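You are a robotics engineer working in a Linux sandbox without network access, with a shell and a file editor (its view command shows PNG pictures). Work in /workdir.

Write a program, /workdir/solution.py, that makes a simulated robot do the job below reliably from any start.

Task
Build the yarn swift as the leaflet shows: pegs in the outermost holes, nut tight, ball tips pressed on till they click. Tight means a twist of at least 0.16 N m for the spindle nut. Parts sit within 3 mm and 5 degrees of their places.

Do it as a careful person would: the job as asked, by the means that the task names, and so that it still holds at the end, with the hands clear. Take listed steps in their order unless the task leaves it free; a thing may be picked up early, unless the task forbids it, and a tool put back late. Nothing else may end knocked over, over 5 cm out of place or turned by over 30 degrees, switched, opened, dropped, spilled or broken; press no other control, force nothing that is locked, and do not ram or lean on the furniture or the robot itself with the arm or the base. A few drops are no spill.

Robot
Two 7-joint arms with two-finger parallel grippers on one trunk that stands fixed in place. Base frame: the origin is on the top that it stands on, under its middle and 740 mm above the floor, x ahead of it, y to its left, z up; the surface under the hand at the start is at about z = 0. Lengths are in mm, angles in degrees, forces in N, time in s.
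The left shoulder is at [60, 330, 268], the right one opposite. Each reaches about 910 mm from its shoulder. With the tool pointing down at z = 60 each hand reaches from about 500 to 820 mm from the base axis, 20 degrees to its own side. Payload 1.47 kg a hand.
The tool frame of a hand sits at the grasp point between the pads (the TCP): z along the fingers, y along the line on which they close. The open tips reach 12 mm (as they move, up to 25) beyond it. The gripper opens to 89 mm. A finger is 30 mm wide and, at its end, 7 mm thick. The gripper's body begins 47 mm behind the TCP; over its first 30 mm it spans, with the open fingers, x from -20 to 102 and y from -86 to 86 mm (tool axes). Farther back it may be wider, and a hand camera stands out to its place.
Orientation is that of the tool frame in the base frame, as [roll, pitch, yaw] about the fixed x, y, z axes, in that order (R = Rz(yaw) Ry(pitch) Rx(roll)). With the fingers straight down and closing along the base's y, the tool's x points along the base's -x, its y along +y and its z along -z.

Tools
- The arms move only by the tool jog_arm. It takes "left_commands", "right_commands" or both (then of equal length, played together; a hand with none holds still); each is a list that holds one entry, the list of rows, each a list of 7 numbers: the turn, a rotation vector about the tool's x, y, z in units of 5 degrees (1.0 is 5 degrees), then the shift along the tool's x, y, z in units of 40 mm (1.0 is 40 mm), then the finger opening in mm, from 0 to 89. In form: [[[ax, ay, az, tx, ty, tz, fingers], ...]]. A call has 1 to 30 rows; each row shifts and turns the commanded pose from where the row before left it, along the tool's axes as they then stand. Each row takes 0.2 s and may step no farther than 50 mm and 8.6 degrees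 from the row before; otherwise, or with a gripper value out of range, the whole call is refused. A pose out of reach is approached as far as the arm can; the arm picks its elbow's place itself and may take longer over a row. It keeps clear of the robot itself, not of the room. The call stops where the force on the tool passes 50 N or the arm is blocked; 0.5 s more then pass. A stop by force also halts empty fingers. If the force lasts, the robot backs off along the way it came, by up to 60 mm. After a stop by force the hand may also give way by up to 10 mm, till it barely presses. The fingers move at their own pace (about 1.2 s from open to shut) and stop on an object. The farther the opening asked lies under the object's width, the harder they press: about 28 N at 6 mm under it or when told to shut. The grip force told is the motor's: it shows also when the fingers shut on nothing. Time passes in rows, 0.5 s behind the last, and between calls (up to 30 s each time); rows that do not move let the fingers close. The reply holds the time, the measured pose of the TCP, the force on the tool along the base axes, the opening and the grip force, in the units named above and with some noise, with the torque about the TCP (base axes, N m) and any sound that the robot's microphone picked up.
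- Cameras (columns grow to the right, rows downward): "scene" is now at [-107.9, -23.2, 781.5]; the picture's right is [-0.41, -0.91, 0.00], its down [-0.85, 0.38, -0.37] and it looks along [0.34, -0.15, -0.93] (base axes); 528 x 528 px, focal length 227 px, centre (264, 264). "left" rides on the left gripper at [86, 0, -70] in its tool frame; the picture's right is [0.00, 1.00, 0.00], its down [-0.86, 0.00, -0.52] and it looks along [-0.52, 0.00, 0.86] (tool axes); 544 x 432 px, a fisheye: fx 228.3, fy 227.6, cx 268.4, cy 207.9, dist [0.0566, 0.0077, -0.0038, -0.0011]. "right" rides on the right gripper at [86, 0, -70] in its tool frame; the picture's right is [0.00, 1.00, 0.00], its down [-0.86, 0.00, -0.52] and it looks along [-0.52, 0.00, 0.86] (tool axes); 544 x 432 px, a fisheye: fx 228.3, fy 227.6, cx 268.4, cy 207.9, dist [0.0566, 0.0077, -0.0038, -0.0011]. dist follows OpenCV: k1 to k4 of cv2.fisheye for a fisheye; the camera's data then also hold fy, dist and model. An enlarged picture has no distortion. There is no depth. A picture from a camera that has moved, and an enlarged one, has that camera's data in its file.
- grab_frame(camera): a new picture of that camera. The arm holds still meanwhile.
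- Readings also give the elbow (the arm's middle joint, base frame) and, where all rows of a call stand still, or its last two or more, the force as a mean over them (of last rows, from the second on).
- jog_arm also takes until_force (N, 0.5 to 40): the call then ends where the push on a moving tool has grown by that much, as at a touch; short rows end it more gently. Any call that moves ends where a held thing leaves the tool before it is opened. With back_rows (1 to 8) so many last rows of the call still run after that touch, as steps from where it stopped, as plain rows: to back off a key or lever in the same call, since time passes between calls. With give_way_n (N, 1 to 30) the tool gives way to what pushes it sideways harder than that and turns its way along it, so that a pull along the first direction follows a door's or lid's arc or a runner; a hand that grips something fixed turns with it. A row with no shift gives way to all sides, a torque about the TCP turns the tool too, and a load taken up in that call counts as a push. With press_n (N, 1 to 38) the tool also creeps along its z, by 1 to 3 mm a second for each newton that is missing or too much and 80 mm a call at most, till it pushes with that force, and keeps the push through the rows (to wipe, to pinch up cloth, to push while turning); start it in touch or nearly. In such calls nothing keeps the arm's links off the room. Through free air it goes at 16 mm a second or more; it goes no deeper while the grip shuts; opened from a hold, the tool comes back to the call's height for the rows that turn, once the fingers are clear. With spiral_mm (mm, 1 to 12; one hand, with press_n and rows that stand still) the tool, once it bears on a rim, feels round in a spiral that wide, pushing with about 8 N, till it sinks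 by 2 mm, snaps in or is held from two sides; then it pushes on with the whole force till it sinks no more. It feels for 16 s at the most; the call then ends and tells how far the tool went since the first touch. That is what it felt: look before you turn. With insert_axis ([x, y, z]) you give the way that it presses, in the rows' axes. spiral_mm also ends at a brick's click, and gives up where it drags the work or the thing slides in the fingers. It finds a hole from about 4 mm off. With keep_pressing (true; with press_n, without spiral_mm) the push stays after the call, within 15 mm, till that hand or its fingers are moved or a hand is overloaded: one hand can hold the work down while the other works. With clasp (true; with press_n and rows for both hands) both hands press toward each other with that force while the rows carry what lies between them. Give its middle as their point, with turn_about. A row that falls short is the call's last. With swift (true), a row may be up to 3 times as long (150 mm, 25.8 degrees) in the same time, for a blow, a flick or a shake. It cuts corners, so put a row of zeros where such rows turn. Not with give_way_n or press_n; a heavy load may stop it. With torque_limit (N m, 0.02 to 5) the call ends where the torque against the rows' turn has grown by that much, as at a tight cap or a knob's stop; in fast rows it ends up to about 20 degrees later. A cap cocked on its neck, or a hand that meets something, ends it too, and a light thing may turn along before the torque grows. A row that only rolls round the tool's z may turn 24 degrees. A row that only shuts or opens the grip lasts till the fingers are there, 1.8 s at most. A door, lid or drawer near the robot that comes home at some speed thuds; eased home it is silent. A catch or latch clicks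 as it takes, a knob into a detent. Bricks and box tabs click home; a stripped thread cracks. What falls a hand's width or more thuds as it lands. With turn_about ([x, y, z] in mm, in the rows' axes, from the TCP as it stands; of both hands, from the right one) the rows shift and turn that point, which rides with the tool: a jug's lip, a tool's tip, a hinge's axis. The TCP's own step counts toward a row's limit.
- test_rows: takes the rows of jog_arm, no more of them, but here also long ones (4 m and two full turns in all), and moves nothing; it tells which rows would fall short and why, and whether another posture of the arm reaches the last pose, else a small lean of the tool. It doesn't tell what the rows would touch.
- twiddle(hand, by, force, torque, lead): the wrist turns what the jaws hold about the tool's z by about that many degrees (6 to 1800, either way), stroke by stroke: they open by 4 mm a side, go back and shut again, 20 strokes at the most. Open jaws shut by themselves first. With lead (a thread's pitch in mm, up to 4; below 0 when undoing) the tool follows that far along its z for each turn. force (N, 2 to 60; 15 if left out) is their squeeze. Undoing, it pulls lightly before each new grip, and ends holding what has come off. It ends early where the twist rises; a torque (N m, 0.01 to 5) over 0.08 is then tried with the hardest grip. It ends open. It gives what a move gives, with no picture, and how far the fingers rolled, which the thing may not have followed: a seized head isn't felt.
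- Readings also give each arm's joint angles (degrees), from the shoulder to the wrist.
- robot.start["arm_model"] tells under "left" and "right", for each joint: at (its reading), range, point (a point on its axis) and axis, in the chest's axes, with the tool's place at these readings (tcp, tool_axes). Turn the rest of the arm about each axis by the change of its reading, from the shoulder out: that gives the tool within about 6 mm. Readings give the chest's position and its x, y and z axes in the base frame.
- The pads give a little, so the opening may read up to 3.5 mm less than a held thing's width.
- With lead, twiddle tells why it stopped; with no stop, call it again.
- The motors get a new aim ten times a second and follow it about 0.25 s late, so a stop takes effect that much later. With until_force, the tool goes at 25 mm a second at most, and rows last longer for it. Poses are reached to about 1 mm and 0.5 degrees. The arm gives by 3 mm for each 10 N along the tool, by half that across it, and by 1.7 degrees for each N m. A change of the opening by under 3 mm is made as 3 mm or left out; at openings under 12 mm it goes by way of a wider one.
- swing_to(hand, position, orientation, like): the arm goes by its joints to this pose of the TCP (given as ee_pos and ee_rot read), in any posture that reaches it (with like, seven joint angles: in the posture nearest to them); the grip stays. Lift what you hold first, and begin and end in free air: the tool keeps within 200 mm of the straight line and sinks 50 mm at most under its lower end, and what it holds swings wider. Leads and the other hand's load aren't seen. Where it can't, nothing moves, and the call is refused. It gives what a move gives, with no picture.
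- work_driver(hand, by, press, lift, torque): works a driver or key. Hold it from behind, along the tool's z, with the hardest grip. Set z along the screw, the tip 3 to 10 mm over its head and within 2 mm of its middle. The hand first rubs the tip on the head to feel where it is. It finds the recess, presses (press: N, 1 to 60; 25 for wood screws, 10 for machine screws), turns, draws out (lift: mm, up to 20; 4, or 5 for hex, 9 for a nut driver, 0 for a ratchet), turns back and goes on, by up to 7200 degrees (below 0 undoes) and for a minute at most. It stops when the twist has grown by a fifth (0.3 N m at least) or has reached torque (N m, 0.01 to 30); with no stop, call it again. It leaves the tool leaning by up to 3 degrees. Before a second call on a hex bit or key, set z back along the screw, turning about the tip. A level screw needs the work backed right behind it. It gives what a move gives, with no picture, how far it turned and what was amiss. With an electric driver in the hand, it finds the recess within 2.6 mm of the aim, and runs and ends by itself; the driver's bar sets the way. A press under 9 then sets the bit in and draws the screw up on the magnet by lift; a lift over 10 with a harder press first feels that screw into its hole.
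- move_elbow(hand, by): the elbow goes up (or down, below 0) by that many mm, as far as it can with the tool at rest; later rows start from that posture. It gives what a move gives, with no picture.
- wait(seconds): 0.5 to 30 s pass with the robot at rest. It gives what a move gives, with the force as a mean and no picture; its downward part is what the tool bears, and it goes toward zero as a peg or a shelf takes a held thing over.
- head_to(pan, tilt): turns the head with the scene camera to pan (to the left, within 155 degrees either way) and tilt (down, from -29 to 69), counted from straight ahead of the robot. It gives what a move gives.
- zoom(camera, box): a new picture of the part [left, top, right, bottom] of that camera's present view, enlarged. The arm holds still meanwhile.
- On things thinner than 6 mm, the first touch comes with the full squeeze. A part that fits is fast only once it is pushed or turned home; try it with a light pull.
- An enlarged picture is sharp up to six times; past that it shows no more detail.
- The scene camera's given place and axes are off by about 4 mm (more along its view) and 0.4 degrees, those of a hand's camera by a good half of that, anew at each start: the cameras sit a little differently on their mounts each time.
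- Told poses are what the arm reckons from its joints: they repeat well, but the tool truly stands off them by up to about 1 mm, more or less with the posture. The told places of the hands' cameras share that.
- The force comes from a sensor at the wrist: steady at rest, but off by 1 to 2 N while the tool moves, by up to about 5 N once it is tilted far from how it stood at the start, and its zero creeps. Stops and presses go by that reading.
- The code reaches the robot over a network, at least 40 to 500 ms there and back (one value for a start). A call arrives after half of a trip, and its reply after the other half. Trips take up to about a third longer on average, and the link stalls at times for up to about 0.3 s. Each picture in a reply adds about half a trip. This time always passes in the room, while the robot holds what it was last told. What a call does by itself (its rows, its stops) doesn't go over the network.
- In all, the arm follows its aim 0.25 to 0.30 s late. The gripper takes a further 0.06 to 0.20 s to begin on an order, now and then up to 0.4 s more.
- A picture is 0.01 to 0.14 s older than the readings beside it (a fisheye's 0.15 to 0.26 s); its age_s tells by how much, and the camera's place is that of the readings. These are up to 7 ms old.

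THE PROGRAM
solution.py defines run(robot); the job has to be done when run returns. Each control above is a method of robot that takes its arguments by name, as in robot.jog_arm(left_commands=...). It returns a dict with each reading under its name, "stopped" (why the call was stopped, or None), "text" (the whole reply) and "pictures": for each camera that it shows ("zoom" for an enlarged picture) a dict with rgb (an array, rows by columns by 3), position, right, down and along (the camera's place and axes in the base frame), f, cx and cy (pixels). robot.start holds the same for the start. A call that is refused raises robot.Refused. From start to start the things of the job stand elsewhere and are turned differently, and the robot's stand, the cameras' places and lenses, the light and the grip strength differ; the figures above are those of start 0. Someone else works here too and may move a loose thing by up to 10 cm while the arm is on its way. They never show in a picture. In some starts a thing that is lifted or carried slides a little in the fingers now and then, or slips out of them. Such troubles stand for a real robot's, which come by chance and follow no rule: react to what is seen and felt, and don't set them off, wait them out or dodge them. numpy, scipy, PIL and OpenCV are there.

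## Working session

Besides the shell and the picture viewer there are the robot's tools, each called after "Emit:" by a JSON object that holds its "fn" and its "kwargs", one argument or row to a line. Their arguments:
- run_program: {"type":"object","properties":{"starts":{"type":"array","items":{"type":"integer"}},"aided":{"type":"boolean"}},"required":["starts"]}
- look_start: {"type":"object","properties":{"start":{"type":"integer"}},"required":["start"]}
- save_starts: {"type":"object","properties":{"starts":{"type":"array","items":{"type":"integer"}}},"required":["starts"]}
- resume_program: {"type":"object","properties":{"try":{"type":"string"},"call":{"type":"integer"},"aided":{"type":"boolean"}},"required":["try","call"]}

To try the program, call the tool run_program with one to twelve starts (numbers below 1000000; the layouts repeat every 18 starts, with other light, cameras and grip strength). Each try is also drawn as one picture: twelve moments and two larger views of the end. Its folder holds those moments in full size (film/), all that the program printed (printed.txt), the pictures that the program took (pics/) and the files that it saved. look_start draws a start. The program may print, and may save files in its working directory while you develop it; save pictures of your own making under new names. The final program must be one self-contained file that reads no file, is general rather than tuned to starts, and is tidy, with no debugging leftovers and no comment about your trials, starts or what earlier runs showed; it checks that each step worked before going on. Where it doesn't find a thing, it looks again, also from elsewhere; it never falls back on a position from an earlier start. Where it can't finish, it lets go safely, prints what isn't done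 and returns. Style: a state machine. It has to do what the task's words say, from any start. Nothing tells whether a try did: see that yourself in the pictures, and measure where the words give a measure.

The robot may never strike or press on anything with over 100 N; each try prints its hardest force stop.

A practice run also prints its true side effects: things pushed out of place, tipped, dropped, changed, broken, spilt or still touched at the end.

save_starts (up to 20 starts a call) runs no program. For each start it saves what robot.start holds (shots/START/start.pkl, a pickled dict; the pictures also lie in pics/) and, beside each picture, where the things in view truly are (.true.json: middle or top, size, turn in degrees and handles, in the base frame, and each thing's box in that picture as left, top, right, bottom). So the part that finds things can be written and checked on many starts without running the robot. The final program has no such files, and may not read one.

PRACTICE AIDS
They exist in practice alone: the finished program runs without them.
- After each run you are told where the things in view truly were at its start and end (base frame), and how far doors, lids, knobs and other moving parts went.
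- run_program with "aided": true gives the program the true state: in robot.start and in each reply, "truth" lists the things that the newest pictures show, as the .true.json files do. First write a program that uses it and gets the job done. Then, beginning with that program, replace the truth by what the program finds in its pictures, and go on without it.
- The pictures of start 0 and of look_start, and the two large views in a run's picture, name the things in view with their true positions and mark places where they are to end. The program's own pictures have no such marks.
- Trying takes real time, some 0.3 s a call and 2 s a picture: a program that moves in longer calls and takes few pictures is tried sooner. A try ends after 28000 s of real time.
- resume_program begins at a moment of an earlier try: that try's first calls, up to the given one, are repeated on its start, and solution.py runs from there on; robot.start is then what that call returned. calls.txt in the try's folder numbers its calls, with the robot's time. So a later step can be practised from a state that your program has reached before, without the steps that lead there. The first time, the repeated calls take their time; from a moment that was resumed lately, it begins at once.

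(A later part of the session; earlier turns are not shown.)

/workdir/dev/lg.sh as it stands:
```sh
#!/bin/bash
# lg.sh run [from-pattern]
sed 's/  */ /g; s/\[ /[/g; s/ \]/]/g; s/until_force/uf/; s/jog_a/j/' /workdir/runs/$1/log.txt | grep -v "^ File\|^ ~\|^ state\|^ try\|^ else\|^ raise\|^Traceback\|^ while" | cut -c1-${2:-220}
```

```bash
cd /workdir && dev/lg.sh 037_start60 200 | grep -v "fit_rest\|^PRINT" | sed -n 1,400p | awk 'NR>60' | head -330
```

```text
 shows 1.00
STATE pick call 42 built 1 foot
 43 79s j r 1 [353.3 144.2 71.] [179.9 -0.1 12.4] F [0.2 0. 0.3] T [1 4 1] w 54.5 0.0
 44 81s j r 6 {'uf': 8} [352.8 144.6 36.5] [180. -0.1 12.6] F [0. 0.3 0.2] T [-6 1 1] w 54.5 0.0
 45 82s j r 1 [353. 144.8 38.8] [180. -0.1 12.6] F [0.1 0.2 0.1] T [-3 1 0] w 54.5 0.0
 46 83s j r 2 [353.1 144.5 30.6] [179.9 -0.1 12.6] F [0.1 0.2 0.2] T [-2 2 1] w 54.5 0.0
 47 84s j r 3 [353. 144.5 26.1] [180. -0.1 12.6] F [0.4 0.2 0.2] T [-4 6 1] w 54.5 0.1
 48 86s j r 2 [353. 144.5 26.1] [180. -0.2 12.5] F [-0.2 0. 0.1] T [-1 -17 -1] w 40.0 27.4
 fit 13 measure_load sup 0.84 n 91 at [286.6 129.9 -0.2] d [-0.1 0.1 -0.] [0. 0. 0.]
 fit 14 measure_load sup 0.80 n 25 at [287.4 130. -0.2] d [0.8 -0.1 0.] [0. 0. 0.]
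 51 89s j r 6 [353.3 144.8 51.] [-180. -0.3 12.5] F [-0.2 0.2 -1.6] T [0 -13 -1] w 40.0 27.0
 52 90s j r 4 [352.7 144.6 96.4] [-180. 0.2 12.6] F [0. 0.1 -1.4] T [2 -11 0] w 40.0 27.9
STATE bring call 52 built 1 foot
 53 92s swing r [357.9 -166.3 290.1] [179.8 -0.1 -11.4] F [0.2 0.3 -1.5] T [-6 -8 -1] w 40.0 27.0
 54 94s swing r [325.2 -333.5 171.] [179.9 0.2 -35.8] F [0.2 0.2 -1.5] T [-10 -4 -1] w 40.0 27.2
 fit 15 measure_load sup 0.32 n 102 at [271. -293.9 144.9] d [0.2 0.5 -0.2] [0. -0.8 0.]
 fit 16 measure_load sup 0.92 n 25 at [270.7 -294.1 144.9] d [-0.1 -0.3 0.] [0. 0. 0.]
STATE thread_on call 56 built 1 foot
 57 96s j r 2 [324.6 -332.4 141.5] [-179.8 0.9 -35.8] F [0.1 0.2 -1.6] T [-9 -7 0] w 40.0 27.1
 58 97s j r 2 [324.7 -332.4 133.] [-179.9 0.9 -35.8] F [0.1 0. -1.5] T [-6 -7 1] w 40.0 27.3
 59 99s j r 10 {'uf': 8} [325. -332.6 123.3] [-179.8 0.9 -35.8] F [0.4 0. -1.6] T [-10 -9 0] w 40.0 27.5
 60 102s j r 30 {'uf': 6} [325.2 -332.4 110.7] [-179.9 0.9 -35.8] F [0.3 -0.3 -0.8] T [-8 -6 2] w 40.0 27.2 stopped in row 8 (righ
 61 103s j r 30 {'uf': 4} [324.8 -332.1 110.7] [-179.8 1. -35.6] F [1.1 0. -0.3] T [-5 4 0] w 40.0 27.2 stopped in row 4 (righ
 62 104s j r 30 {'uf': 6} [325.3 -332.4 109.9] [-179.8 1. -35.7] F [0.1 0.2 -1.6] T [-12 -9 0] w 40.0 27.0 stopped in row 3 (righ
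 63 106s j r 30 {'uf': 4} [325.2 -332.2 109.7] [-179.8 1. -35.7] F [0.2 -0.1 -1.6] T [-10 -11 -1] w 40.0 26.8 stopped in row 4 (righ
 64 107s j r 30 {'uf': 6} [325.1 -332.2 109.6] [-179.8 1. -35.7] F [0.4 0.3 -1.7] T [-12 -9 -1] w 40.0 27.4 stopped in row 3 (righ
 65 108s j r 30 {'uf': 4} [325.3 -332.5 109.3] [-179.8 1. -35.7] F [0.2 -0.1 -1.2] T [-7 -10 0] w 40.0 27.3 stopped in row 3 (righ
 66 110s j r 30 {'uf': 6} [325.4 -332.2 108.3] [-179.8 1.2 -35.5] F [-0.3 0. -0.4] T [-7 -5 2] w 40.0 27.8 stopped in row 3 (righ
 67 111s j r 30 {'uf': 4} [325.2 -332. 108.2] [-179.7 1.2 -35.4] F [0.8 -0.1 -0.4] T [-4 -3 -1] w 40.0 27.6 stopped in row 4 (righ
TROUBLE the foot did not go down to its place
STATE recover call 67 built 1 foot
 68 114s j r 11 [323.9 -332.4 172.1] [-179.9 0.7 -35.5] F [0. 0. -1.5] T [-7 -8 -1] w 40.0 27.1
STATE bring call 68 built 1 foot
 69 115s swing r [325.3 -332.2 171.3] [-179.9 0. -35.5] F [0. 0.3 -1.7] T [-12 -9 1] w 40.0 27.3
 fit 17 measure_load sup 0.61 n 87 at [270.3 -292.8 147.3] d [-0.4 -0. 2.3] [-0. 2.7 0.]
 fit 18 measure_load sup 0.72 n 25 at [270.1 -292.7 147.3] d [-0.3 -0.1 -0.] [0. 0. 0.]
STATE thread_on call 71 built 1 foot
 72 116s j r 1 [324.6 -331.9 142.6] [-179.8 -1.7 -35.4] F [0.4 -0.3 -1.6] T [-4 -5 2] w 40.0 27.3
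 73 117s j r 2 [324.3 -331.9 134.1] [-179.8 -1.7 -35.5] F [-0.3 0.1 -1.6] T [-7 -14 0] w 40.0 27.4
 74 120s j r 10 {'uf': 8} [324.8 -332. 123.8] [-179.8 -1.7 -35.5] F [0.1 0.1 -1.6] T [-9 -8 0] w 40.0 27.7
 75 127s j r 30 {'uf': 6} [324.7 -332. 52.] [-179.8 -1.7 -35.5] F [0.1 -0.3 -1.5] T [-3 -9 0] w 40.0 27.5
 76 129s j r 8 {'uf': 6} [323.9 -332.1 32.9] [-179.8 -1.7 -35.5] F [0.1 0.5 -1.6] T [-4 -10 -5] w 40.0 27.3
 77 131s j r 9 {'uf': 4} [324.9 -332.2 26.] [-179.8 -1.9 -35.5] F [0.1 0.1 0.] T [-12 -15 2] w 40.0 26.5 stopped in row 8 (righ
STATE check call 77 built 1 foot
 78 133s j r 2 [324.1 -331.7 26.1] [-179.8 -1.9 -35.5] F [0.2 -0.1 -0.1] T [2 3 0] w 52.4 0.1
 79 136s j r 10 [323.9 -331.8 164.6] [-179.8 -1.9 -35.5] F [0.2 0. -0.1] T [0 2 0] w 52.4 0.1
 fit 19 check sup 0.95 n 125 at [268.4 -292.3 0.] d [-1.6 -0.6 0.] [0. 0. 0.3]
STATE tick_off call 80 built 1 foot
STATE choose call 80 built 2 foot
STATE approach call 80 built 2 spacer
 81 138s swing r [351.8 -744.3 123.7] [-179.8 12.2 -44.9] F [0. -0.4 0.] T [4 -1 0] w 52.4 0.1
 82 139s j r 2 [352. -743.1 123.3] [180. 11.9 -45.] F [-0.1 -0.2 -0.1] T [3 0 0] w 52.4 0.0
 fit 20 fitted sup 0.94 n 158 at [349.9 -742.3 0.] d [0.8 -2.9 0.] [0. 0. 0.]
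STATE pick call 83 built 2 spacer
 84 140s j r 1 [353.8 -746.3 99.4] [180. 11.9 -45.] F [0.1 -0.1 0.1] T [1 2 0] w 52.4 0.0
 85 142s j r 6 {'uf': 8} [353.3 -745.5 63.6] [180. 11.9 -45.] F [-0.3 0.2 0.] T [-3 -3 0] w 52.4 0.2
 86 143s j r 1 [353.1 -745.6 66.2] [180. 11.9 -45.] F [-0.2 0. 0.1] T [-1 -4 -1] w 52.4 0.0
 87 144s j r 2 [353.5 -745.9 57.9] [180. 11.9 -45.] F [-0.4 0. -0.1] T [1 -6 0] w 52.4 0.2
 88 146s j r 3 [353.5 -745.5 53.6] [180. 11.9 -45.] F [-0.2 0.1 0.1] T [-1 -3 0] w 52.4 0.1
 89 147s j r 2 [353.5 -745.6 53.6] [180. 11.9 -45.] F [0. 0.1 0.2] T [-1 -1 0] w 36.1 27.0
 fit 21 measure_load sup 0.90 n 137 at [350.4 -742.8 -0.] d [0.6 -0.2 0.] [0. 0. 0.]
 91 150s j r 7 [353.4 -745.7 77.8] [180. 11.9 -45.] F [-0.1 0.1 -0.4] T [-1 -2 -1] w 36.1 26.9
 92 152s j r 4 [353.2 -745.7 123.7] [180. 11.9 -45.] F [-0.1 0.3 -0.6] T [-5 0 1] w 36.1 26.9
STATE bring call 92 built 2 spacer
 93 154s swing r [274.4 -290.2 230.6] [179.7 12.1 24.4] F [0.1 -0.1 -0.3] T [1 1 0] w 36.1 26.7
 fit 22 measure_load sup 0.90 n 137 at [270.7 -292.7 176.9] d [0. -0.2 -0.1] [0. 0. 0.]
 fit 23 measure_seat sup 1.00 n 42 at [269. -291.8 0.] d [-0.2 -1.4 0.] [0. 0. 0.]
STATE thread_on call 95 built 2 spacer
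 96 156s j r 2 [272.2 -289.5 180.6] [-179.9 12. 24.3] F [0.1 0. -0.1] T [1 0 0] w 36.1 27.5
 97 157s j r 2 [272.6 -289.5 172.5] [-179.9 12. 24.3] F [-0.1 -0.2 -0.3] T [3 -1 0] w 36.1 26.8
 98 159s j r 10 {'uf': 8} [272.6 -289.7 162.5] [-179.9 12. 24.3] F [0. -0.1 -0.3] T [2 -1 1] w 36.1 26.8
 99 166s j r 30 {'uf': 6} [272.2 -290. 89.] [-180. 12. 24.3] F [0. 0. -0.2] T [0 -1 0] w 36.1 26.8
 100 167s j r 3 {'uf': 6} [272.3 -290.1 81.3] [-179.9 12. 24.3] F [-0.1 -0.1 -0.2] T [1 -3 1] w 36.1 26.8
 101 170s j r 9 {'uf': 4} [272.7 -289.7 75.3] [-180. 12. 24.3] F [-0.4 0.1 0.7] T [-2 -4 1] w 36.1 27.0 stopped in row 9 (righ
STATE check call 101 built 2 spacer
 102 171s j r 2 [272.7 -289.7 75.2] [-180. 12. 24.3] F [-0.2 0.1 0.3] T [-2 -5 2] w 49.9 0.0
 103 173s j r 6 [272. -289.8 164.7] [-179.9 11.9 24.3] F [-0.1 0.1 0.1] T [-2 -2 0] w 49.9 0.1
 fit 24 check sup 0.84 n 169 at [268.1 -291.8 22.] d [-0.7 0.4 0.] [0. 0. 0.]
STATE tick_off call 104 built 2 spacer
STATE choose call 104 built 3 spacer
STATE approach call 104 built 3 washer
 105 176s swing r [325.9 -541.5 199.6] [-179.8 9.3 -32.5] F [0.1 0.2 0.1] T [-3 2 1] w 49.9 0.0
 106 178s swing r [69.6 -768.9 97.5] [-179.9 7.1 -89.9] F [0.1 0.1 0.2] T [-2 1 1] w 49.9 0.0
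 107 179s j r 2 [69.6 -768.9 97.4] [-179.9 7.1 -89.8] F [0.1 0. 0.] T [0 1 1] w 46.0 0.2
 fit 25 fitted sup 0.95 n 151 at [71.5 -769.2 0.] d [1.4 -3.7 0.] [0. 0. 0.]
STATE pick call 108 built 3 washer
 109 180s j r 1 [71.6 -772.7 72.2] [-179.9 7.2 -89.8] F [0.3 0.2 -0.4] T [-3 4 1] w 46.0 0.1
 110 182s j r 6 {'uf': 8} [71.4 -772.5 37.2] [-179.9 7.1 -89.8] F [-0.2 0.3 0.] T [-4 -3 0] w 46.0 0.1
 111 183s j r 1 [71.6 -772.2 39.3] [-179.9 7.1 -89.8] F [-0.3 0.5 -0.1] T [-7 -5 0] w 46.0 0.1
 112 184s j r 2 [71.5 -772.3 31.3] [-179.9 7.1 -89.8] F [0.1 0.4 0.1] T [-6 2 1] w 46.0 0.1
 113 185s j r 2 [71.3 -772.4 26.5] [-179.9 7.1 -89.8] F [0.1 0.2 0.2] T [-4 1 1] w 46.0 0.1
 114 187s j r 2 [71.3 -772.5 26.9] [-179.9 7.1 -89.8] F [-0.1 0.1 0.3] T [-1 -1 1] w 31.3 28.2
 fit 26 measure_load sup 0.97 n 109 at [71.4 -769.2 0.] d [0.1 0.1 0.] [0. 0. 0.]
 116 189s j r 6 [71.5 -772.2 51.5] [-179.9 7.1 -89.8] F [0.2 0.1 -0.1] T [-3 3 0] w 31.3 28.3
 117 191s j r 4 [71.5 -771.9 97.5] [-179.9 7.1 -89.8] F [0.1 0.2 -0.3] T [-2 1 0] w 31.3 27.6
STATE bring call 117 built 3 washer
 118 193s swing r [324.9 -542.5 290.1] [-179.3 7.2 -39.9] F [-0.3 0. 0.] T [-1 -5 0] w 31.3 27.8
 119 195s swing r [271.9 -291.3 184.3] [180. 7. 9.3] F [0.1 0. -0.3] T [0 2 0] w 31.3 27.9
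 fit 27 measure_load sup 0.89 n 110 at [268.7 -291.7 156.9] d [0. 0.1 -0.5] [0. 0. 0.]
 fit 28 measure_seat sup 1.00 n 42 at [268.7 -291.8 0.] d [0.2 -0.3 0.] [0. 0. 0.]
STATE thread_on call 121 built 3 washer
 122 196s j r 1 [271.8 -291.4 154.6] [-180. 7. 9.2] F [-0.2 0.3 -0.3] T [-6 1 1] w 31.3 28.0
 123 198s j r 2 [271.9 -292. 145.9] [-180. 7. 9.2] F [-0.2 0.2 0.2] T [-3 -4 2] w 31.3 27.4
 124 198s j r 1 [271.7 -290.9 154.6] [-180. 7. 9.2] F [-0.1 0.2 -0.2] T [-2 -2 0] w 31.3 27.9
 125 199s j r 2 [271.9 -290.8 146.5] [-180. 7. 9.2] F [0.1 0.2 0.1] T [-4 1 2] w 31.3 28.0
 126 200s j r 1 [272.3 -291.8 155.1] [-180. 7. 9.2] F [0.1 0. -0.1] T [0 1 0] w 31.3 28.4
 127 202s j r 2 [271.9 -291.6 146.8] [-180. 7. 9.2] F [-0.2 0.1 0.2] T [-1 -4 1] w 31.3 27.6
 128 205s j r 11 {'uf': 8} [272.3 -291.7 139.9] [-180. 7. 9.2] F [-0.3 0.2 -0.2] T [-2 -1 1] w 31.3 28.0 stopped in row 11 (rig
 129 225s j r 2 {'press_n': 8, 'spiral_mm': 5, 'insert_axis': [0.12186934340514746, -7.86396122567803e-19, 0.9925461516413221]} [275.3 -286.6 87.6] [-179.9 7.1 9.3] F [-3.9 3.1 7.1] T [-1 8 0] w 30.8 
 130 226s j r 2 {'uf': 4} [275. -286.5 87.6] [-180. 7.1 9.2] F [-1. 0.1 1.2] T [-5 0 1] w 30.8 27.8 stopped in row 2 (righ
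STATE check call 130 built 3 washer
 131 228s j r 2 [275.8 -287.1 87.5] [-180. 7.1 9.2] F [0. 0.3 -0.1] T [-4 0 1] w 43.9 0.0
 132 230s j r 6 [275.2 -287.6 165.1] [-180. 7. 9.3] F [0. -0.1 -0.2] T [1 -1 2] w 43.9 0.0
 fit 29 check sup 0.77 n 151 at [271.5 -287.7 62.] d [3.4 3.6 0.] [0. 0. 0.]
STATE tick_off call 133 built 3 washer
STATE choose call 133 built 4 washer
STATE approach call 133 built 4 lower arm
 134 232s swing r [321.6 -70.5 96.7] [179.8 0. 8.4] F [0.5 0.1 0.1] T [2 5 1] w 43.9 0.0
 135 233s j r 2 [320.7 -71.1 96.5] [179.9 -0.1 8.5] F [0.1 0.3 -0.2] T [-5 0 2] w 48.1 0.2
 fit 30 fitted sup 0.81 n 254 at [282.3 -79.7 1.2] d [4.1 -3.1 1.2] [0. 0. 0.1]
 shows 0.79
 fit 31 fitted sup 0.81 n 254 at [282.3 -79.7 1.2] d [4.1 -3.1 1.2] [0. 0. 0.1]
 shows 1.00
STATE pick call 136 built 4 lower arm
 137 234s j r 1 [326.4 -73.8 71.4] [179.9 0. 8.4] F [-0.2 0.3 -0.3] T [-4 -3 2] w 48.1 0.0
 138 236s j r 6 {'uf': 8} [325.9 -73.5 36.8] [179.9 0. 8.5] F [0. 0.2 -0.1] T [-3 -1 0] w 48.1 0.0
 139 237s j r 1 [325.8 -73.2 38.5] [179.9 -0.1 8.5] F [-0.2 0.1 0.1] T [-2 -3 1] w 48.1 0.0
 140 238s j r 2 [325.9 -73.2 30.7] [179.9 -0.1 8.5] F [0.1 0.3 -0.1] T [-4 1 1] w 48.1 0.0
 141 240s j r 3 [325.7 -73.4 26.5] [179.9 -0.1 8.5] F [0. -0.1 0.] T [2 0 1] w 48.1 0.2
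 142 241s j r 2 [325.8 -73.4 26.7] [179.9 -0.1 8.4] F [0.2 -0.2 0.] T [0 -6 -3] w 34.0 28.0
 fit 32 measure_load sup 0.67 n 177 at [282.3 -79.8 -0.1] d [-0.1 0.1 0.] [0. 0. 0.]
 fit 33 measure_load sup 0.88 n 25 at [282.5 -79.9 -0.1] d [0.2 -0.1 0.] [0. 0. 0.]
 145 244s j r 7 [326.3 -72.8 50.3] [179.9 -0.2 8.5] F [-0.1 0. -1.7] T [2 -9 1] w 34.0 27.4
 146 246s j r 4 [325.8 -73.2 96.2] [-180. -0.2 8.5] F [-0.3 -0.1 -1.7] T [2 -12 1] w 34.0 27.5
STATE bring call 146 built 4 lower arm
 147 247s swing r [439.2 -106.5 200.4] [179.8 0.2 31.1] F [-0.2 0.2 -1.6] T [1 -10 0] w 34.0 27.2
 148 249s swing r [294.4 -256.5 171.5] [-179.8 -0.1 54.2] F [0. 0.1 -1.9] T [5 -6 0] w 34.0 27.6
 fit 34 measure_load sup 0.66 n 178 at [268.9 -292.1 144.9] d [-0. -0.2 0.2] [0. 0.1 -0.]
 fit 35 measure_load sup 1.00 n 25 at [269. -292.1 144.9] d [0.1 -0.1 0.] [0. 0. 0.]
STATE thread_on call 150 built 4 lower arm
 151 251s j r 1 [293.9 -256.1 153.9] [-179.8 -0.2 54.2] F [-0.1 -0.2 -1.7] T [9 -5 1] w 34.0 27.7
 152 252s j r 2 [293.6 -255.9 145.6] [-179.8 -0.1 54.2] F [0. 0.1 -1.4] T [5 -5 0] w 34.0 27.8
 153 253s j r 1 [294.6 -256.6 153.5] [-179.8 -0.1 54.2] F [0. 0.1 -1.8] T [3 -5 0] w 34.0 28.1
 154 254s j r 2 [294.3 -256.5 145.7] [-179.8 -0.1 54.2] F [0. -0.1 -1.6] T [8 -5 0] w 34.0 28.3
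 155 255s j r 1 [293.9 -256.6 153.8] [-179.8 -0.1 54.2] F [0.1 0.2 -1.7] T [4 -4 0] w 34.0 27.8
 156 256s j r 2 [293.6 -255.8 145.2] [-179.8 -0.1 54.2] F [-0.2 -0.2 -1.3] T [10 -10 1] w 34.0 27.6
 157 258s j r 10 {'uf': 8} [293.7 -255.8 141.6] [-179.8 0.2 54.1] F [0.3 0.3 -0.8] T [1 -3 1] w 34.0 27.7 stopped in row 9 (righ
 158 276s j r 2 {'press_n': 8, 'spiral_mm': 5, 'insert_axis': [-0.0014194126340624298, 8.635096998244229e-19, 0.9999989926333799]} [294.4 -260.6 138.2] [179.7 -0.4 53.6] F [4. 2. 6.7] T [-12 7 6] w 34
TROUBLE the lower arm did not go over the spindle
STATE recover call 158 built 4 lower arm
 159 278s j r 6 [290.7 -261.9 167.6] [-180. -0.2 53.4] F [-0.1 0.2 -1.8] T [2 -7 1] w 34.0 28.4
STATE bring call 159 built 4 lower arm
 160 278s swing r [294.5 -255.8 171.6] [-180. 0.2 54.5] F [0.1 0.1 -1.9] T [3 -4 1] w 34.0 28.0
 fit 36 measure_load sup 0.19 n 177 at [268.9 -291.8 141.8] d [-0.2 0.2 -3.4] [0. 1.2 -0.]
 fit 37 measure_load sup 0.12 n 25 at [267.9 -293.2 141.9] d [-1.8 0. -0.] [0. 0. 0.]
TROUBLE the lower arm is not in the fingers as it was taken
STATE recover call 162 built 4 lower arm
 163 280s j r 1 [294.5 -255.9 171.6] [-180. 0.1 54.5] F [0. 0. -1.9] T [6 -5 0] w 34.0 27.2
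STATE bring call 163 built 4 lower arm
 164 283s swing r [437.9 -105.9 200.4] [179.8 -0.2 31.6] F [0. 0.1 -1.9] T [2 -6 1] w 34.0 28.4
 165 285s swing r [326.1 -72.9 86.3] [179.7 0. 8.5] F [-0.1 0.1 -1.7] T [-1 -9 1] w 34.0 28.3
STATE set_down call 165 built 4 lower arm
 166 286s j r 2 [326.3 -73.2 50.] [179.7 0. 8.5] F [-0.1 0.2 -1.9] T [-3 -8 1] w 34.0 28.0
 167 288s j r 5 {'uf': 5} [326. -72.8 33.7] [-179.9 -0.5 8.5] F [0.6 0.1 0.1] T [2 -43 1] w 34.0 27.6
 168 291s j r 12 {'uf': 3.0} [326.1 -73.2 25.7] [-179.9 -0.4 8.5] F [-0.1 0.3 -1.9] T [-4 -11 0] w 34.0 28.1 stopped in row 12 (rig
 169 292s j r 2 [326.2 -73.1 25.4] [-179.9 -0.4 8.5] F [-0.3 -0.1 -0.1] T [1 -6 0] w 46.5 0.0
 170 294s j r 5 [326. -73.2 86.6] [-179.9 -0.4 8.5] F [0.1 0.1 -0.5] T [-1 1 0] w 46.5 0.1
STATE choose call 170 built 4 lower arm
STATE approach call 170 built 4 lower arm
 171 295s swing r [326.2 -72.9 97.] [-179.9 -0.4 8.5] F [0.1 -0.1 -0.3] T [1 1 0] w 46.5 0.0
 172 296s j r 2 [326. -73. 96.6] [-179.9 -0.4 8.5] F [-0.2 0. -0.1] T [-1 -4 0] w 46.5 0.0
 fit 38 fitted sup 0.87 n 248 at [283.1 -79.5 1.2] d [0.8 0.1 1.2] [0. 0. 0.1]
 shows 0.87
 fit 39 fitted sup 0.87 n 248 at [283.1 -79.5 1.2] d [0.8 0.1 1.2] [0. 0. 0.1]
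 shows 1.00
STATE pick call 173 built 4 lower arm
 174 298s j r 1 [326.5 -73.2 70.9] [179.8 0. 8.5] F [0. 0.1 -0.2] T [-3 0 0] w 46.5 0.1
 175 300s j r 6 {'uf': 8} [327.6 -72.5 37.2] [179.9 -0.1 8.5] F [0. 0.1 -0.1] T [-1 -1 1] w 46.5 0.0
 176 301s j r 1 [327.4 -72.9 38.9] [179.9 -0.1 8.5] F [0. 0. -0.4] T [-1 -2 0] w 46.5 0.1
 177 302s j r 2 [327.3 -72.6 30.8] [179.9 -0.1 8.5] F [0.1 0. -0.2] T [1 0 2] w 46.5 0.0
 178 303s j r 1 [325.7 -73.3 38.1] [179.9 -0.1 8.5] F [0. 0.3 -0.1] T [-4 -2 1] w 46.5 0.1
 179 304s j r 2 [326.7 -73.4 30.5] [179.9 -0.1 8.5] F [0. -0.4 0.] T [4 -1 1] w 46.5 0.1
 180 305s j r 2 [326.6 -73.4 26.9] [179.9 -0.1 8.5] F [0.1 -0.2 0.] T [2 0 1] w 46.5 0.0
 181 307s j r 2 [326.4 -73.7 26.8] [179.9 -0.2 8.5] F [-0.1 -0.4 0.7] T [1 4 -1] w 34.0 28.1
 fit 40 measure_load sup 0.65 n 177 at [282.9 -80.1 -0.2] d [-0.4 0.1 0.] [0. 0. 0.]
 fit 41 measure_load sup 1.00 n 25 at [283. -80.2 -0.2] d [0.1 -0.1 0.] [0. 0. 0.]
 184 309s j r 6 [326.3 -73.2 50.5] [179.9 -0.2 8.5] F [-0.1 0. -1.9] T [0 -10 0] w 34.0 28.0
 185 311s j r 4 [326.3 -72.9 96.9] [179.9 -0.2 8.5] F [0.2 0.2 -1.9] T [-2 -5 0] w 34.0 28.2
STATE bring call 185 built 4 lower arm
 186 313s swing r [439.1 -106.3 200.] [179.6 -0.2 31.3] F [0. 0. -1.8] T [3 -8 0] w 34.0 27.3
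 187 316s swing r [294.9 -255.3 171.8] [-179.9 0.1 54.2] F [0. 0. -1.7] T [7 -6 0] w 34.0 27.9
 fit 42 measure_load sup 0.62 n 176 at [269.2 -291.1 145.1] d [0. -0.2 0.] [0. -0. -0.]
 fit 43 measure_load sup 1.00 n 25 at [269.1 -291.4 145.1] d [-0.3 -0.1 0.] [0. 0. 0.]
STATE thread_on call 189 built 4 lower arm
 190 317s j r 1 [294.5 -255.2 154.] [-179.9 0.1 54.2] F [-0.3 0.1 -1.4] T [4 -9 1] w 34.0 27.7
 191 318s j r 2 [294.9 -255.3 146.1] [-179.9 0.1 54.2] F [0. -0.2 -1.8] T [9 -6 1] w 34.0 27.9
 192 319s j r 1 [294.3 -255.5 153.5] [-179.9 0.1 54.2] F [0. -0.1 -1.8] T [7 -5 0] w 34.0 27.6
 193 320s j r 2 [294.8 -255.2 145.9] [-179.9 0.1 54.2] F [0. 0.3 -1.6] T [2 -5 1] w 34.0 27.6
 194 321s j r 1 [293.7 -255.8 153.5] [-179.9 0.1 54.2] F [0. 0.2 -1.6] T [3 -6 -1] w 34.0 27.7
 195 322s j r 2 [294.1 -255.5 146.] [-179.9 0.1 54.2] F [-0.2 0.2 -1.5] T [3 -7 0] w 34.0 27.7
 196 325s j r 11 {'uf': 8} [294.3 -256. 141.8] [-179.9 0.3 54.1] F [0.4 0.2 -1.1] T [3 -3 1] w 34.0 27.9 stopped in row 9 (righ
 197 342s j r 2 {'press_n': 8, 'spiral_mm': 5, 'insert_axis': [0.0002041878378641753, 4.744328444242431e-19, 0.9999999791536633]} [285.8 -253.6 137.2] [-179.9 1. 53.9] F [-2.5 0.2 7.] T [-19 9 -7] w 3
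 198 344s j r 15 {'uf': 6} [285.3 -254.2 136.] [-179.9 0.8 53.8] F [0.1 0.1 -1.3] T [5 -5 0] w 34.0 28.2 stopped in row 4 (righ
 199 345s j r 30 {'uf': 4} [285.3 -253.9 134.8] [-179.9 0.7 53.8] F [-0.3 0.1 -1.5] T [5 -10 0] w 34.0 27.6 stopped in row 5 (righ
 200 347s j r 14 {'uf': 6} [286.2 -253.8 134.5] [-179.9 0.6 53.8] F [0.1 -0.1 -1.2] T [8 -8 1] w 34.0 27.9 stopped in row 3 (righ
 201 348s j r 30 {'uf': 4} [285.8 -254.4 134.6] [-179.9 0.7 53.8] F [0. 0.1 -1.8] T [5 -5 1] w 34.0 28.4 stopped in row 3 (righ
 202 349s j r 14 {'uf': 6} [286.6 -253.8 134.6] [-179.9 0.6 53.8] F [-0.1 -0.1 0.] T [2 -2 -1] w 34.0 28.1 stopped in row 3 (righ
 203 350s j r 30 {'uf': 4} [285.4 -254.3 134.6] [-179.9 0.7 53.8] F [-0.3 -0.2 -1.6] T [9 -9 0] w 34.0 28.0 stopped in row 3 (righ
 204 352s j r 14 {'uf': 6} [285.7 -254. 134.4] [-179.9 0.7 53.8] F [-0.6 0.2 -0.2] T [-1 -6 -2] w 34.0 27.6 stopped in row 3 (righ
 205 353s j r 30 {'uf': 4} [285.8 -254. 134.3] [-179.9 0.6 53.8] F [0.4 0.5 -0.8] T [2 -6 0] w 34.0 27.9 stopped in row 3 (righ
TROUBLE the lower arm did not go down to its place
STATE recover call 205 built 4 lower arm
 206 356s j r 7 [285.4 -254.7 171.2] [-179.9 0.7 53.8] F [-0.1 0.1 -1.6] T [4 -7 1] w 34.0 27.9
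STATE bring call 206 built 4 lower arm
 207 357s swing r [294.2 -256.1 171.5] [-179.9 0.1 54.3] F [-0.2 0.2 -1.6] T [2 -7 1] w 34.0 27.9
 fit 44 measure_load sup 0.15 n 237 at [267.9 -291.9 137.9] d [-0. 0.6 -6.9] [0. 0.1 0.]
 fit 45 measure_load sup 0.03 n 25 at [268.8 -291. 137.9] d [1.2 -0.2 0.] [0. 0. 0.]
TROUBLE the lower arm is not in the fingers as it was taken
STATE recover call 209 built 4 lower arm
 210 358s j r 1 [294. -256. 171.5] [-179.9 0. 54.3] F [-0.2 0.3 -1.7] T [1 -7 0] w 34.0 28.1
STATE bring call 210 built 4 lower arm
 211 361s swing r [438.4 -106. 200.3] [179.8 -0.1 31.6] F [-0.1 0. -1.6] T [4 -9 1] w 34.0 27.8
 212 363s swing r [325.7 -73.1 86.6] [179.9 0. 8.8] F [-0.1 0.2 -1.7] T [0 -6 1] w 34.0 28.1
STATE set_down call 212 built 4 lower arm
 213 365s j r 2 [326.6 -72.5 50.1] [-179.9 -0.3 8.6] F [-0.7 -0.2 -0.4] T [1 -31 -4] w 34.0 28.2
 214 366s j r 5 {'uf': 5} [326.9 -72.6 32.8] [-179.9 -0.5 8.7] F [-0.8 0. 0.4] T [2 -40 2] w 34.0 27.8
 215 369s j r 11 {'uf': 3.0} [326.7 -72.8 25.2] [-179.9 -0.4 8.6] F [0.2 0.1 0.] T [-4 29 5] w 34.0 28.0 stopped in row 11 (rig
 216 371s j r 2 [326.8 -72.7 25.3] [-180. 0. 8.6] F [-0.1 0.2 -0.1] T [-3 -2 0] w 46.5 0.1
 217 372s j r 5 [326.2 -73. 86.3] [-180. 0. 8.6] F [-0.1 0.1 -0.1] T [-1 -2 -1] w 46.5 0.0
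STATE choose call 217 built 4 lower arm
STATE approach call 217 built 4 lower arm
 218 374s swing r [326.6 -72.8 96.4] [-180. 0. 8.6] F [-0.4 -0.1 -0.2] T [1 -6 0] w 46.5 0.0
 219 375s j r 2 [326.4 -72.9 96.1] [-180. 0. 8.6] F [-0.3 -0.1 -0.2] T [1 -6 0] w 46.5 0.0
 fit 46 fitted sup 0.88 n 251 at [283. -79.5 1.2] d [-0.1 0. 1.2] [0. 0. 0.1]
 shows 0.87
 fit 47 fitted sup 0.88 n 251 at [283. -79.5 1.2] d [-0.1 0. 1.2] [0. 0. 0.1]
 shows 1.00
STATE pick call 220 built 4 lower arm
 221 377s j r 1 [327. -72.4 71.7] [-180. 0. 8.6] F [0. 0.3 0.2] T [-5 0 -1] w 46.5 0.1
 222 379s j r 6 {'uf': 8} [327.1 -72.9 37.3] [-180. 0. 8.6] F [-0.1 0. 0.1] T [-1 -3 0] w 46.5 0.0
 223 380s j r 1 [326.5 -72.7 38.7] [-180. 0. 8.6] F [0.1 -0.1 0.2] T [0 3 1] w 46.5 0.1
 224 381s j r 2 [327. -72.2 30.7] [-180. 0. 8.6] F [0.1 0. 0.1] T [0 -1 1] w 46.5 0.0
 225 382s j r 1 [326.2 -73.5 38.5] [-180. 0. 8.6] F [0.1 0.2 0.] T [-4 2 0] w 46.5 0.1
 226 383s j r 2 [326.4 -73. 31.] [-180. 0. 8.6] F [0. 0. 0.2] T [0 -1 0] w 46.5 0.1
 227 384s j r 3 [326.4 -73.3 26.7] [-180. 0. 8.6] F [-0.2 -0.2 0.1] T [3 -3 0] w 46.5 0.0
 228 386s j r 2 [326.4 -73.4 26.8] [-180. -0.1 8.6] F [-0.3 -0.4 0.6] T [2 -3 1] w 34.0 28.4
 fit 48 measure_load sup 0.66 n 179 at [283. -79.9 -0.1] d [-0.1 0.1 0.] [0. 0. 0.]
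 fit 49 measure_load sup 0.92 n 25 at [283.1 -80. -0.1] d [0.1 -0.2 0.] [0. 0. 0.]
 231 389s j r 7 [326.5 -73.2 50.] [-180. -0.1 8.6] F [-0.1 0.2 -1.8] T [-2 -9 -1] w 34.0 28.2
 232 390s j r 4 [326.5 -72.9 96.3] [-180. -0.1 8.6] F [0.1 0.5 -2.1] T [-5 -6 0] w 34.0 27.9
STATE bring call 232 built 4 lower arm
 233 392s swing r [438.9 -105.2 200.6] [-179.9 0. 31.1] F [0.1 -0.1 -1.8] T [6 -6 0] w 34.0 27.5
 234 394s swing r [294.1 -256.3 171.1] [180. -0.2 54.2] F [0. 0.1 -1.6] T [6 -5 1] w 34.0 27.9
 fit 50 measure_load sup 0.64 n 189 at [268.8 -292. 144.5] d [-0. -0.3 0.4] [-0. 0. 0.]
 fit 51 measure_load sup 1.00 n 25 at [268.8 -292.3 144.5] d [-0.3 -0.1 0.] [0. 0. 0.]
STATE thread_on call 236 built 4 lower arm
 237 395s j r 1 [293.4 -255.3 153.] [180. -0.2 54.2] F [-0.2 0.2 -2.1] T [3 -8 1] w 34.0 27.5
 238 396s j r 2 [293.9 -255.2 145.8] [180. -0.2 54.2] F [0.2 0.2 -1.7] T [4 -3 1] w 34.0 28.0
 239 397s j r 1 [294.4 -255.8 153.1] [180. -0.2 54.2] F [0.1 -0.1 -2.] T [7 -4 0] w 34.0 28.1
 240 398s j r 2 [294.4 -255.9 145.4] [180. -0.2 54.2] F [0.1 0. -1.7] T [6 -5 1] w 34.0 28.1
 241 399s j r 1 [294.1 -255.9 153.7] [180. -0.2 54.2] F [0.1 0.2 -2.] T [4 -4 0] w 34.0 27.6
 242 400s j r 2 [294.5 -255.5 145.5] [180. -0.3 54.2] F [0.2 0.2 -1.7] T [3 -3 2] w 34.0 27.9
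 243 403s j r 11 {'uf': 8} [294.7 -255.7 141.9] [180. 0.1 54.1] F [0.7 0.2 -0.6] T [4 1 1] w 34.0 28.1 stopped in row 9 (righ
 244 420s j r 2 {'press_n': 8, 'spiral_mm': 5, 'insert_axis': [-0.00043684058875409227, -1.0218671587083885e-21, 0.9999999045851453]} [299.4 -256.8 137.] [179.8 1.5 51.2] F [2.3 2.2 4.2] T [-4 5 0] w 
 245 422s j r 15 {'uf': 6} [298.5 -258.1 136.5] [180. 1.5 51.2] F [-0.2 -0.1 -1.4] T [7 -8 0] w 34.0 27.4 stopped in row 3 (righ
 246 423s j r 30 {'uf': 4} [297.5 -258.1 135.9] [179.9 1.5 51.2] F [-0.1 0.2 -1.8] T [2 -8 0] w 34.0 28.0 stopped in row 4 (righ
 247 424s j r 14 {'uf': 6} [298.1 -257.7 135.7] [179.9 1.5 51.2] F [-0.7 -0.5 0.9] T [1 4 -1] w 34.0 28.0 stopped in row 3 (righ
 248 426s j r 30 {'uf': 4} [297.8 -258.1 135.8] [180. 1.5 51.2] F [0.1 -0.1 -1.8] T [7 -4 0] w 34.0 27.7 stopped in row 3 (righ
 249 427s j r 14 {'uf': 6} [298.4 -257.8 135.6] [179.9 1.5 51.2] F [0.4 0.2 -1.] T [5 -5 1] w 34.0 28.2 stopped in row 3 (righ
 250 428s j r 30 {'uf': 4} [297.6 -257.9 135.7] [-180. 1.6 51.2] F [0.1 0.2 -1.3] T [2 -3 -1] w 34.0 27.5 stopped in row 4 (righ
 251 429s j r 14 {'uf': 6} [298. -258.1 135.7] [179.9 1.5 51.2] F [0.2 0.2 -0.7] T [5 -4 1] w 34.0 28.0 stopped in row 3 (righ
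 252 431s j r 30 {'uf': 4} [297.8 -258.1 135.6] [179.9 1.5 51.2] F [0.3 0.1 -0.8] T [6 -3 1] w 34.0 27.7 stopped in row 4 (righ
TROUBLE the lower arm did not go down to its place
STATE recover call 252 built 4 lower arm
 253 432s j r 6 [297.8 -258.3 171.4] [179.9 1.5 51.2] F [0.1 0. -1.7] T [7 -4 0] w 34.0 27.9
STATE bring call 253 built 4 lower arm
 254 433s swing r [293.8 -255.9 171.1] [-180. 0.1 54.2] F [0. 0.2 -1.9] T [4 -7 0] w 34.0 27.7
 fit 52 measure_load sup 0.18 n 245 at [268.4 -291.9 136.2] d [0.1 0.1 -8.5] [0. -0.6 0.]
 fit 53 measure_load sup 0.04 n 25 at [269.1 -290.9 136.2] d [1.2 -0. 0.] [0. 0. 0.]
TROUBLE the lower arm is not in the fingers as it was taken
STATE recover call 256 built 4 lower arm
 257 435s j r 1 [294.1 -255.8 171.9] [-180. 0.1 54.1] F [0.1 0.1 -1.6] T [5 -4 -1] w 34.0 27.9
STATE bring call 257 built 4 lower arm
 258 438s swing r [437.6 -105.7 199.7] [179.8 -0.1 31.4] F [0.1 0. -1.7] T [4 -6 -1] w 34.0 27.8
 259 440s swing r [327.4 -72.6 87.1] [180. -0.2 8.9] F [0.2 0.1 -1.8] T [0 -6 0] w 34.0 28.3
STATE set_down call 259 built 4 lower arm
 260 441s j r 2 [326.6 -72.1 50.4] [179.9 -0.2 8.9] F [0.2 0.1 -1.7] T [-1 -5 1] w 34.0 28.2
 261 443s j r 5 {'uf': 5} [327.4 -72.1 33.3] [-180. -0.6 8.9] F [-0.6 0.4 0.2] T [5 -36 6] w 34.0 27.9
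 262 446s j r 11 {'uf': 3.0} [327.2 -72.5 25.8] [180. -0.4 8.9] F [-0.4 0.1 -0.9] T [1 -24 -2] w 34.0 27.9 stopped in row 11 (rig
 263 447s j r 2 [326.7 -72.3 25.3] [179.9 0.2 8.9] F [0.2 0.1 0.] T [-2 3 0] w 46.5 0.1
 264 449s j r 5 [326.1 -72.4 86.7] [-179.9 0. 8.9] F [0.1 0.2 -0.3] T [-4 1 0] w 46.5 0.1
STATE choose call 264 built 4 lower arm
STATE approach call 264 built 4 lower arm
 265 450s swing r [326.4 -72.4 96.8] [-180. 0. 8.9] F [-0.2 0.3 0.] T [-4 -5 0] w 46.5 0.1
 266 451s j r 2 [326.4 -72.4 96.6] [-180. 0. 8.9] F [-0.3 0.3 0.] T [-6 -5 0] w 46.5 0.0
 fit 54 fitted sup 0.82 n 249 at [283.2 -79.2 1.3] d [0.2 0.2 1.3] [0. 0. 0.1]
 shows 0.87
 fit 55 fitted sup 0.82 n 249 at [283.2 -79.2 1.3] d [0.2 0.2 1.3] [0. 0. 0.1]
 shows 1.00
STATE pick call 267 built 4 lower arm
 268 453s j r 1 [326.9 -72.4 71.8] [-180. 0.1 8.8] F [0.1 0.1 0.] T [-2 0 0] w 46.5 0.1
 269 455s j r 6 {'uf': 8} [327.2 -72.5 36.8] [-180. 0. 8.8] F [0.1 0. -0.1] T [-1 0 0] w 46.5 0.1
 270 456s j r 1 [327. -72.6 38.8] [-180. 0. 8.8] F [0.1 -0.1 0.1] T [0 0 0] w 46.5 0.0
 271 457s j r 2 [327.2 -72.5 30.9] [-180. 0. 8.8] F [-0.1 0.3 -0.1] T [-5 -2 0] w 46.5 0.1
 272 458s j r 3 [327. -72.7 27.] [-180. 0. 8.8] F [0.2 0.2 0.] T [-4 1 0] w 46.5 0.0
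 273 460s j r 2 [327. -72.8 26.9] [-180. 0. 8.8] F [0.1 -0.4 0.1] T [2 4 -2] w 34.0 28.0
 fit 56 measure_load sup 0.64 n 176 at [283.1 -79.4 0.] d [-0.1 0.2 0.] [0. 0. 0.]
 fit 57 measure_load sup 0.92 n 25 at [283.3 -79.6 -0.] d [0.1 -0.2 -0.] [0. 0. 0.]
 276 462s j r 6 [327.1 -72.5 50.4] [-180. -0.1 8.9] F [0.1 0.1 -1.8] T [-1 -8 0] w 34.0 27.7
 277 464s j r 4 [327. -72.2 96.9] [-180. -0.1 8.9] F [-0.1 0.2 -1.8] T [-2 -10 0] w 34.0 27.5
STATE bring call 277 built 4 lower arm
 278 466s swing r [438.1 -104.7 199.7] [-179.9 -0.2 31.5] F [0. 0.4 -2.] T [-1 -8 0] w 34.0 28.1
 279 468s swing r [293.7 -255.7 170.7] [-179.7 0. 54.3] F [0.1 0.3 -1.5] T [2 -3 1] w 34.0 27.8
 fit 58 measure_load sup 0.39 n 185 at [268.3 -291.8 144.6] d [0.2 -0.5 0.8] [0. -0.7 0.]
 fit 59 measure_load sup 1.00 n 25 at [268.2 -291.9 144.6] d [-0.2 0. 0.] [0. 0. 0.]
STATE thread_on call 281 built 4 lower arm
 282 471s j r 1 [294.2 -255.7 152.5] [-179.9 0.7 54.3] F [0.1 0.3 -1.7] T [2 -4 0] w 34.0 28.1
 283 472s j r 2 [294.9 -254.7 145.] [-179.9 0.7 54.3] F [-0.1 0.1 -1.6] T [5 -8 1] w 34.0 28.3
 284 473s j r 1 [294.2 -255.7 153.] [-179.9 0.7 54.3] F [0.2 0.4 -1.3] T [1 -4 -1] w 34.0 27.4
 285 474s j r 2 [294.4 -255.5 144.8] [-179.9 0.7 54.3] F [-0.1 0.4 -1.4] T [1 -7 1] w 34.0 27.5
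 286 476s j r 11 {'uf': 8} [294.8 -255.2 141.4] [-179.9 1. 54.2] F [0.3 0.3 -0.8] T [3 -6 1] w 34.0 28.2 stopped in row 9 (righ
 287 493s j r 2 {'press_n': 8, 'spiral_mm': 5, 'insert_axis': [0.01280282683964755, 6.570333705795629e-19, 0.9999180404537733]} [297.3 -259.6 137.7] [179.7 0.7 53.1] F [4.1 3.1 7.7] T [-13 14 3] w 34.
TROUBLE the lower arm did not go over the spindle
STATE recover call 287 built 4 lower arm
 288 495s j r 6 [294.1 -261.6 167.3] [179.9 0.8 53.1] F [0.3 0.7 -1.6] T [-4 -2 0] w 34.0 28.1
STATE bring call 288 built 4 lower arm
 289 496s swing r [294.3 -256.2 171.4] [-180. 0. 54.3] F [0. 0.3 -1.8] T [1 -5 0] w 34.0 28.1
 fit 60 measure_load sup 0.18 n 182 at [268.4 -292.5 141.1] d [-0.3 0.4 -4.2] [0. 1.9 -0.]
 fit 61 measure_load sup 0.12 n 25 at [267.4 -293.9 141.1] d [-1.7 -0. 0.] [0. 0. 0.]
TROUBLE the lower arm is not in the fingers as it was taken
```

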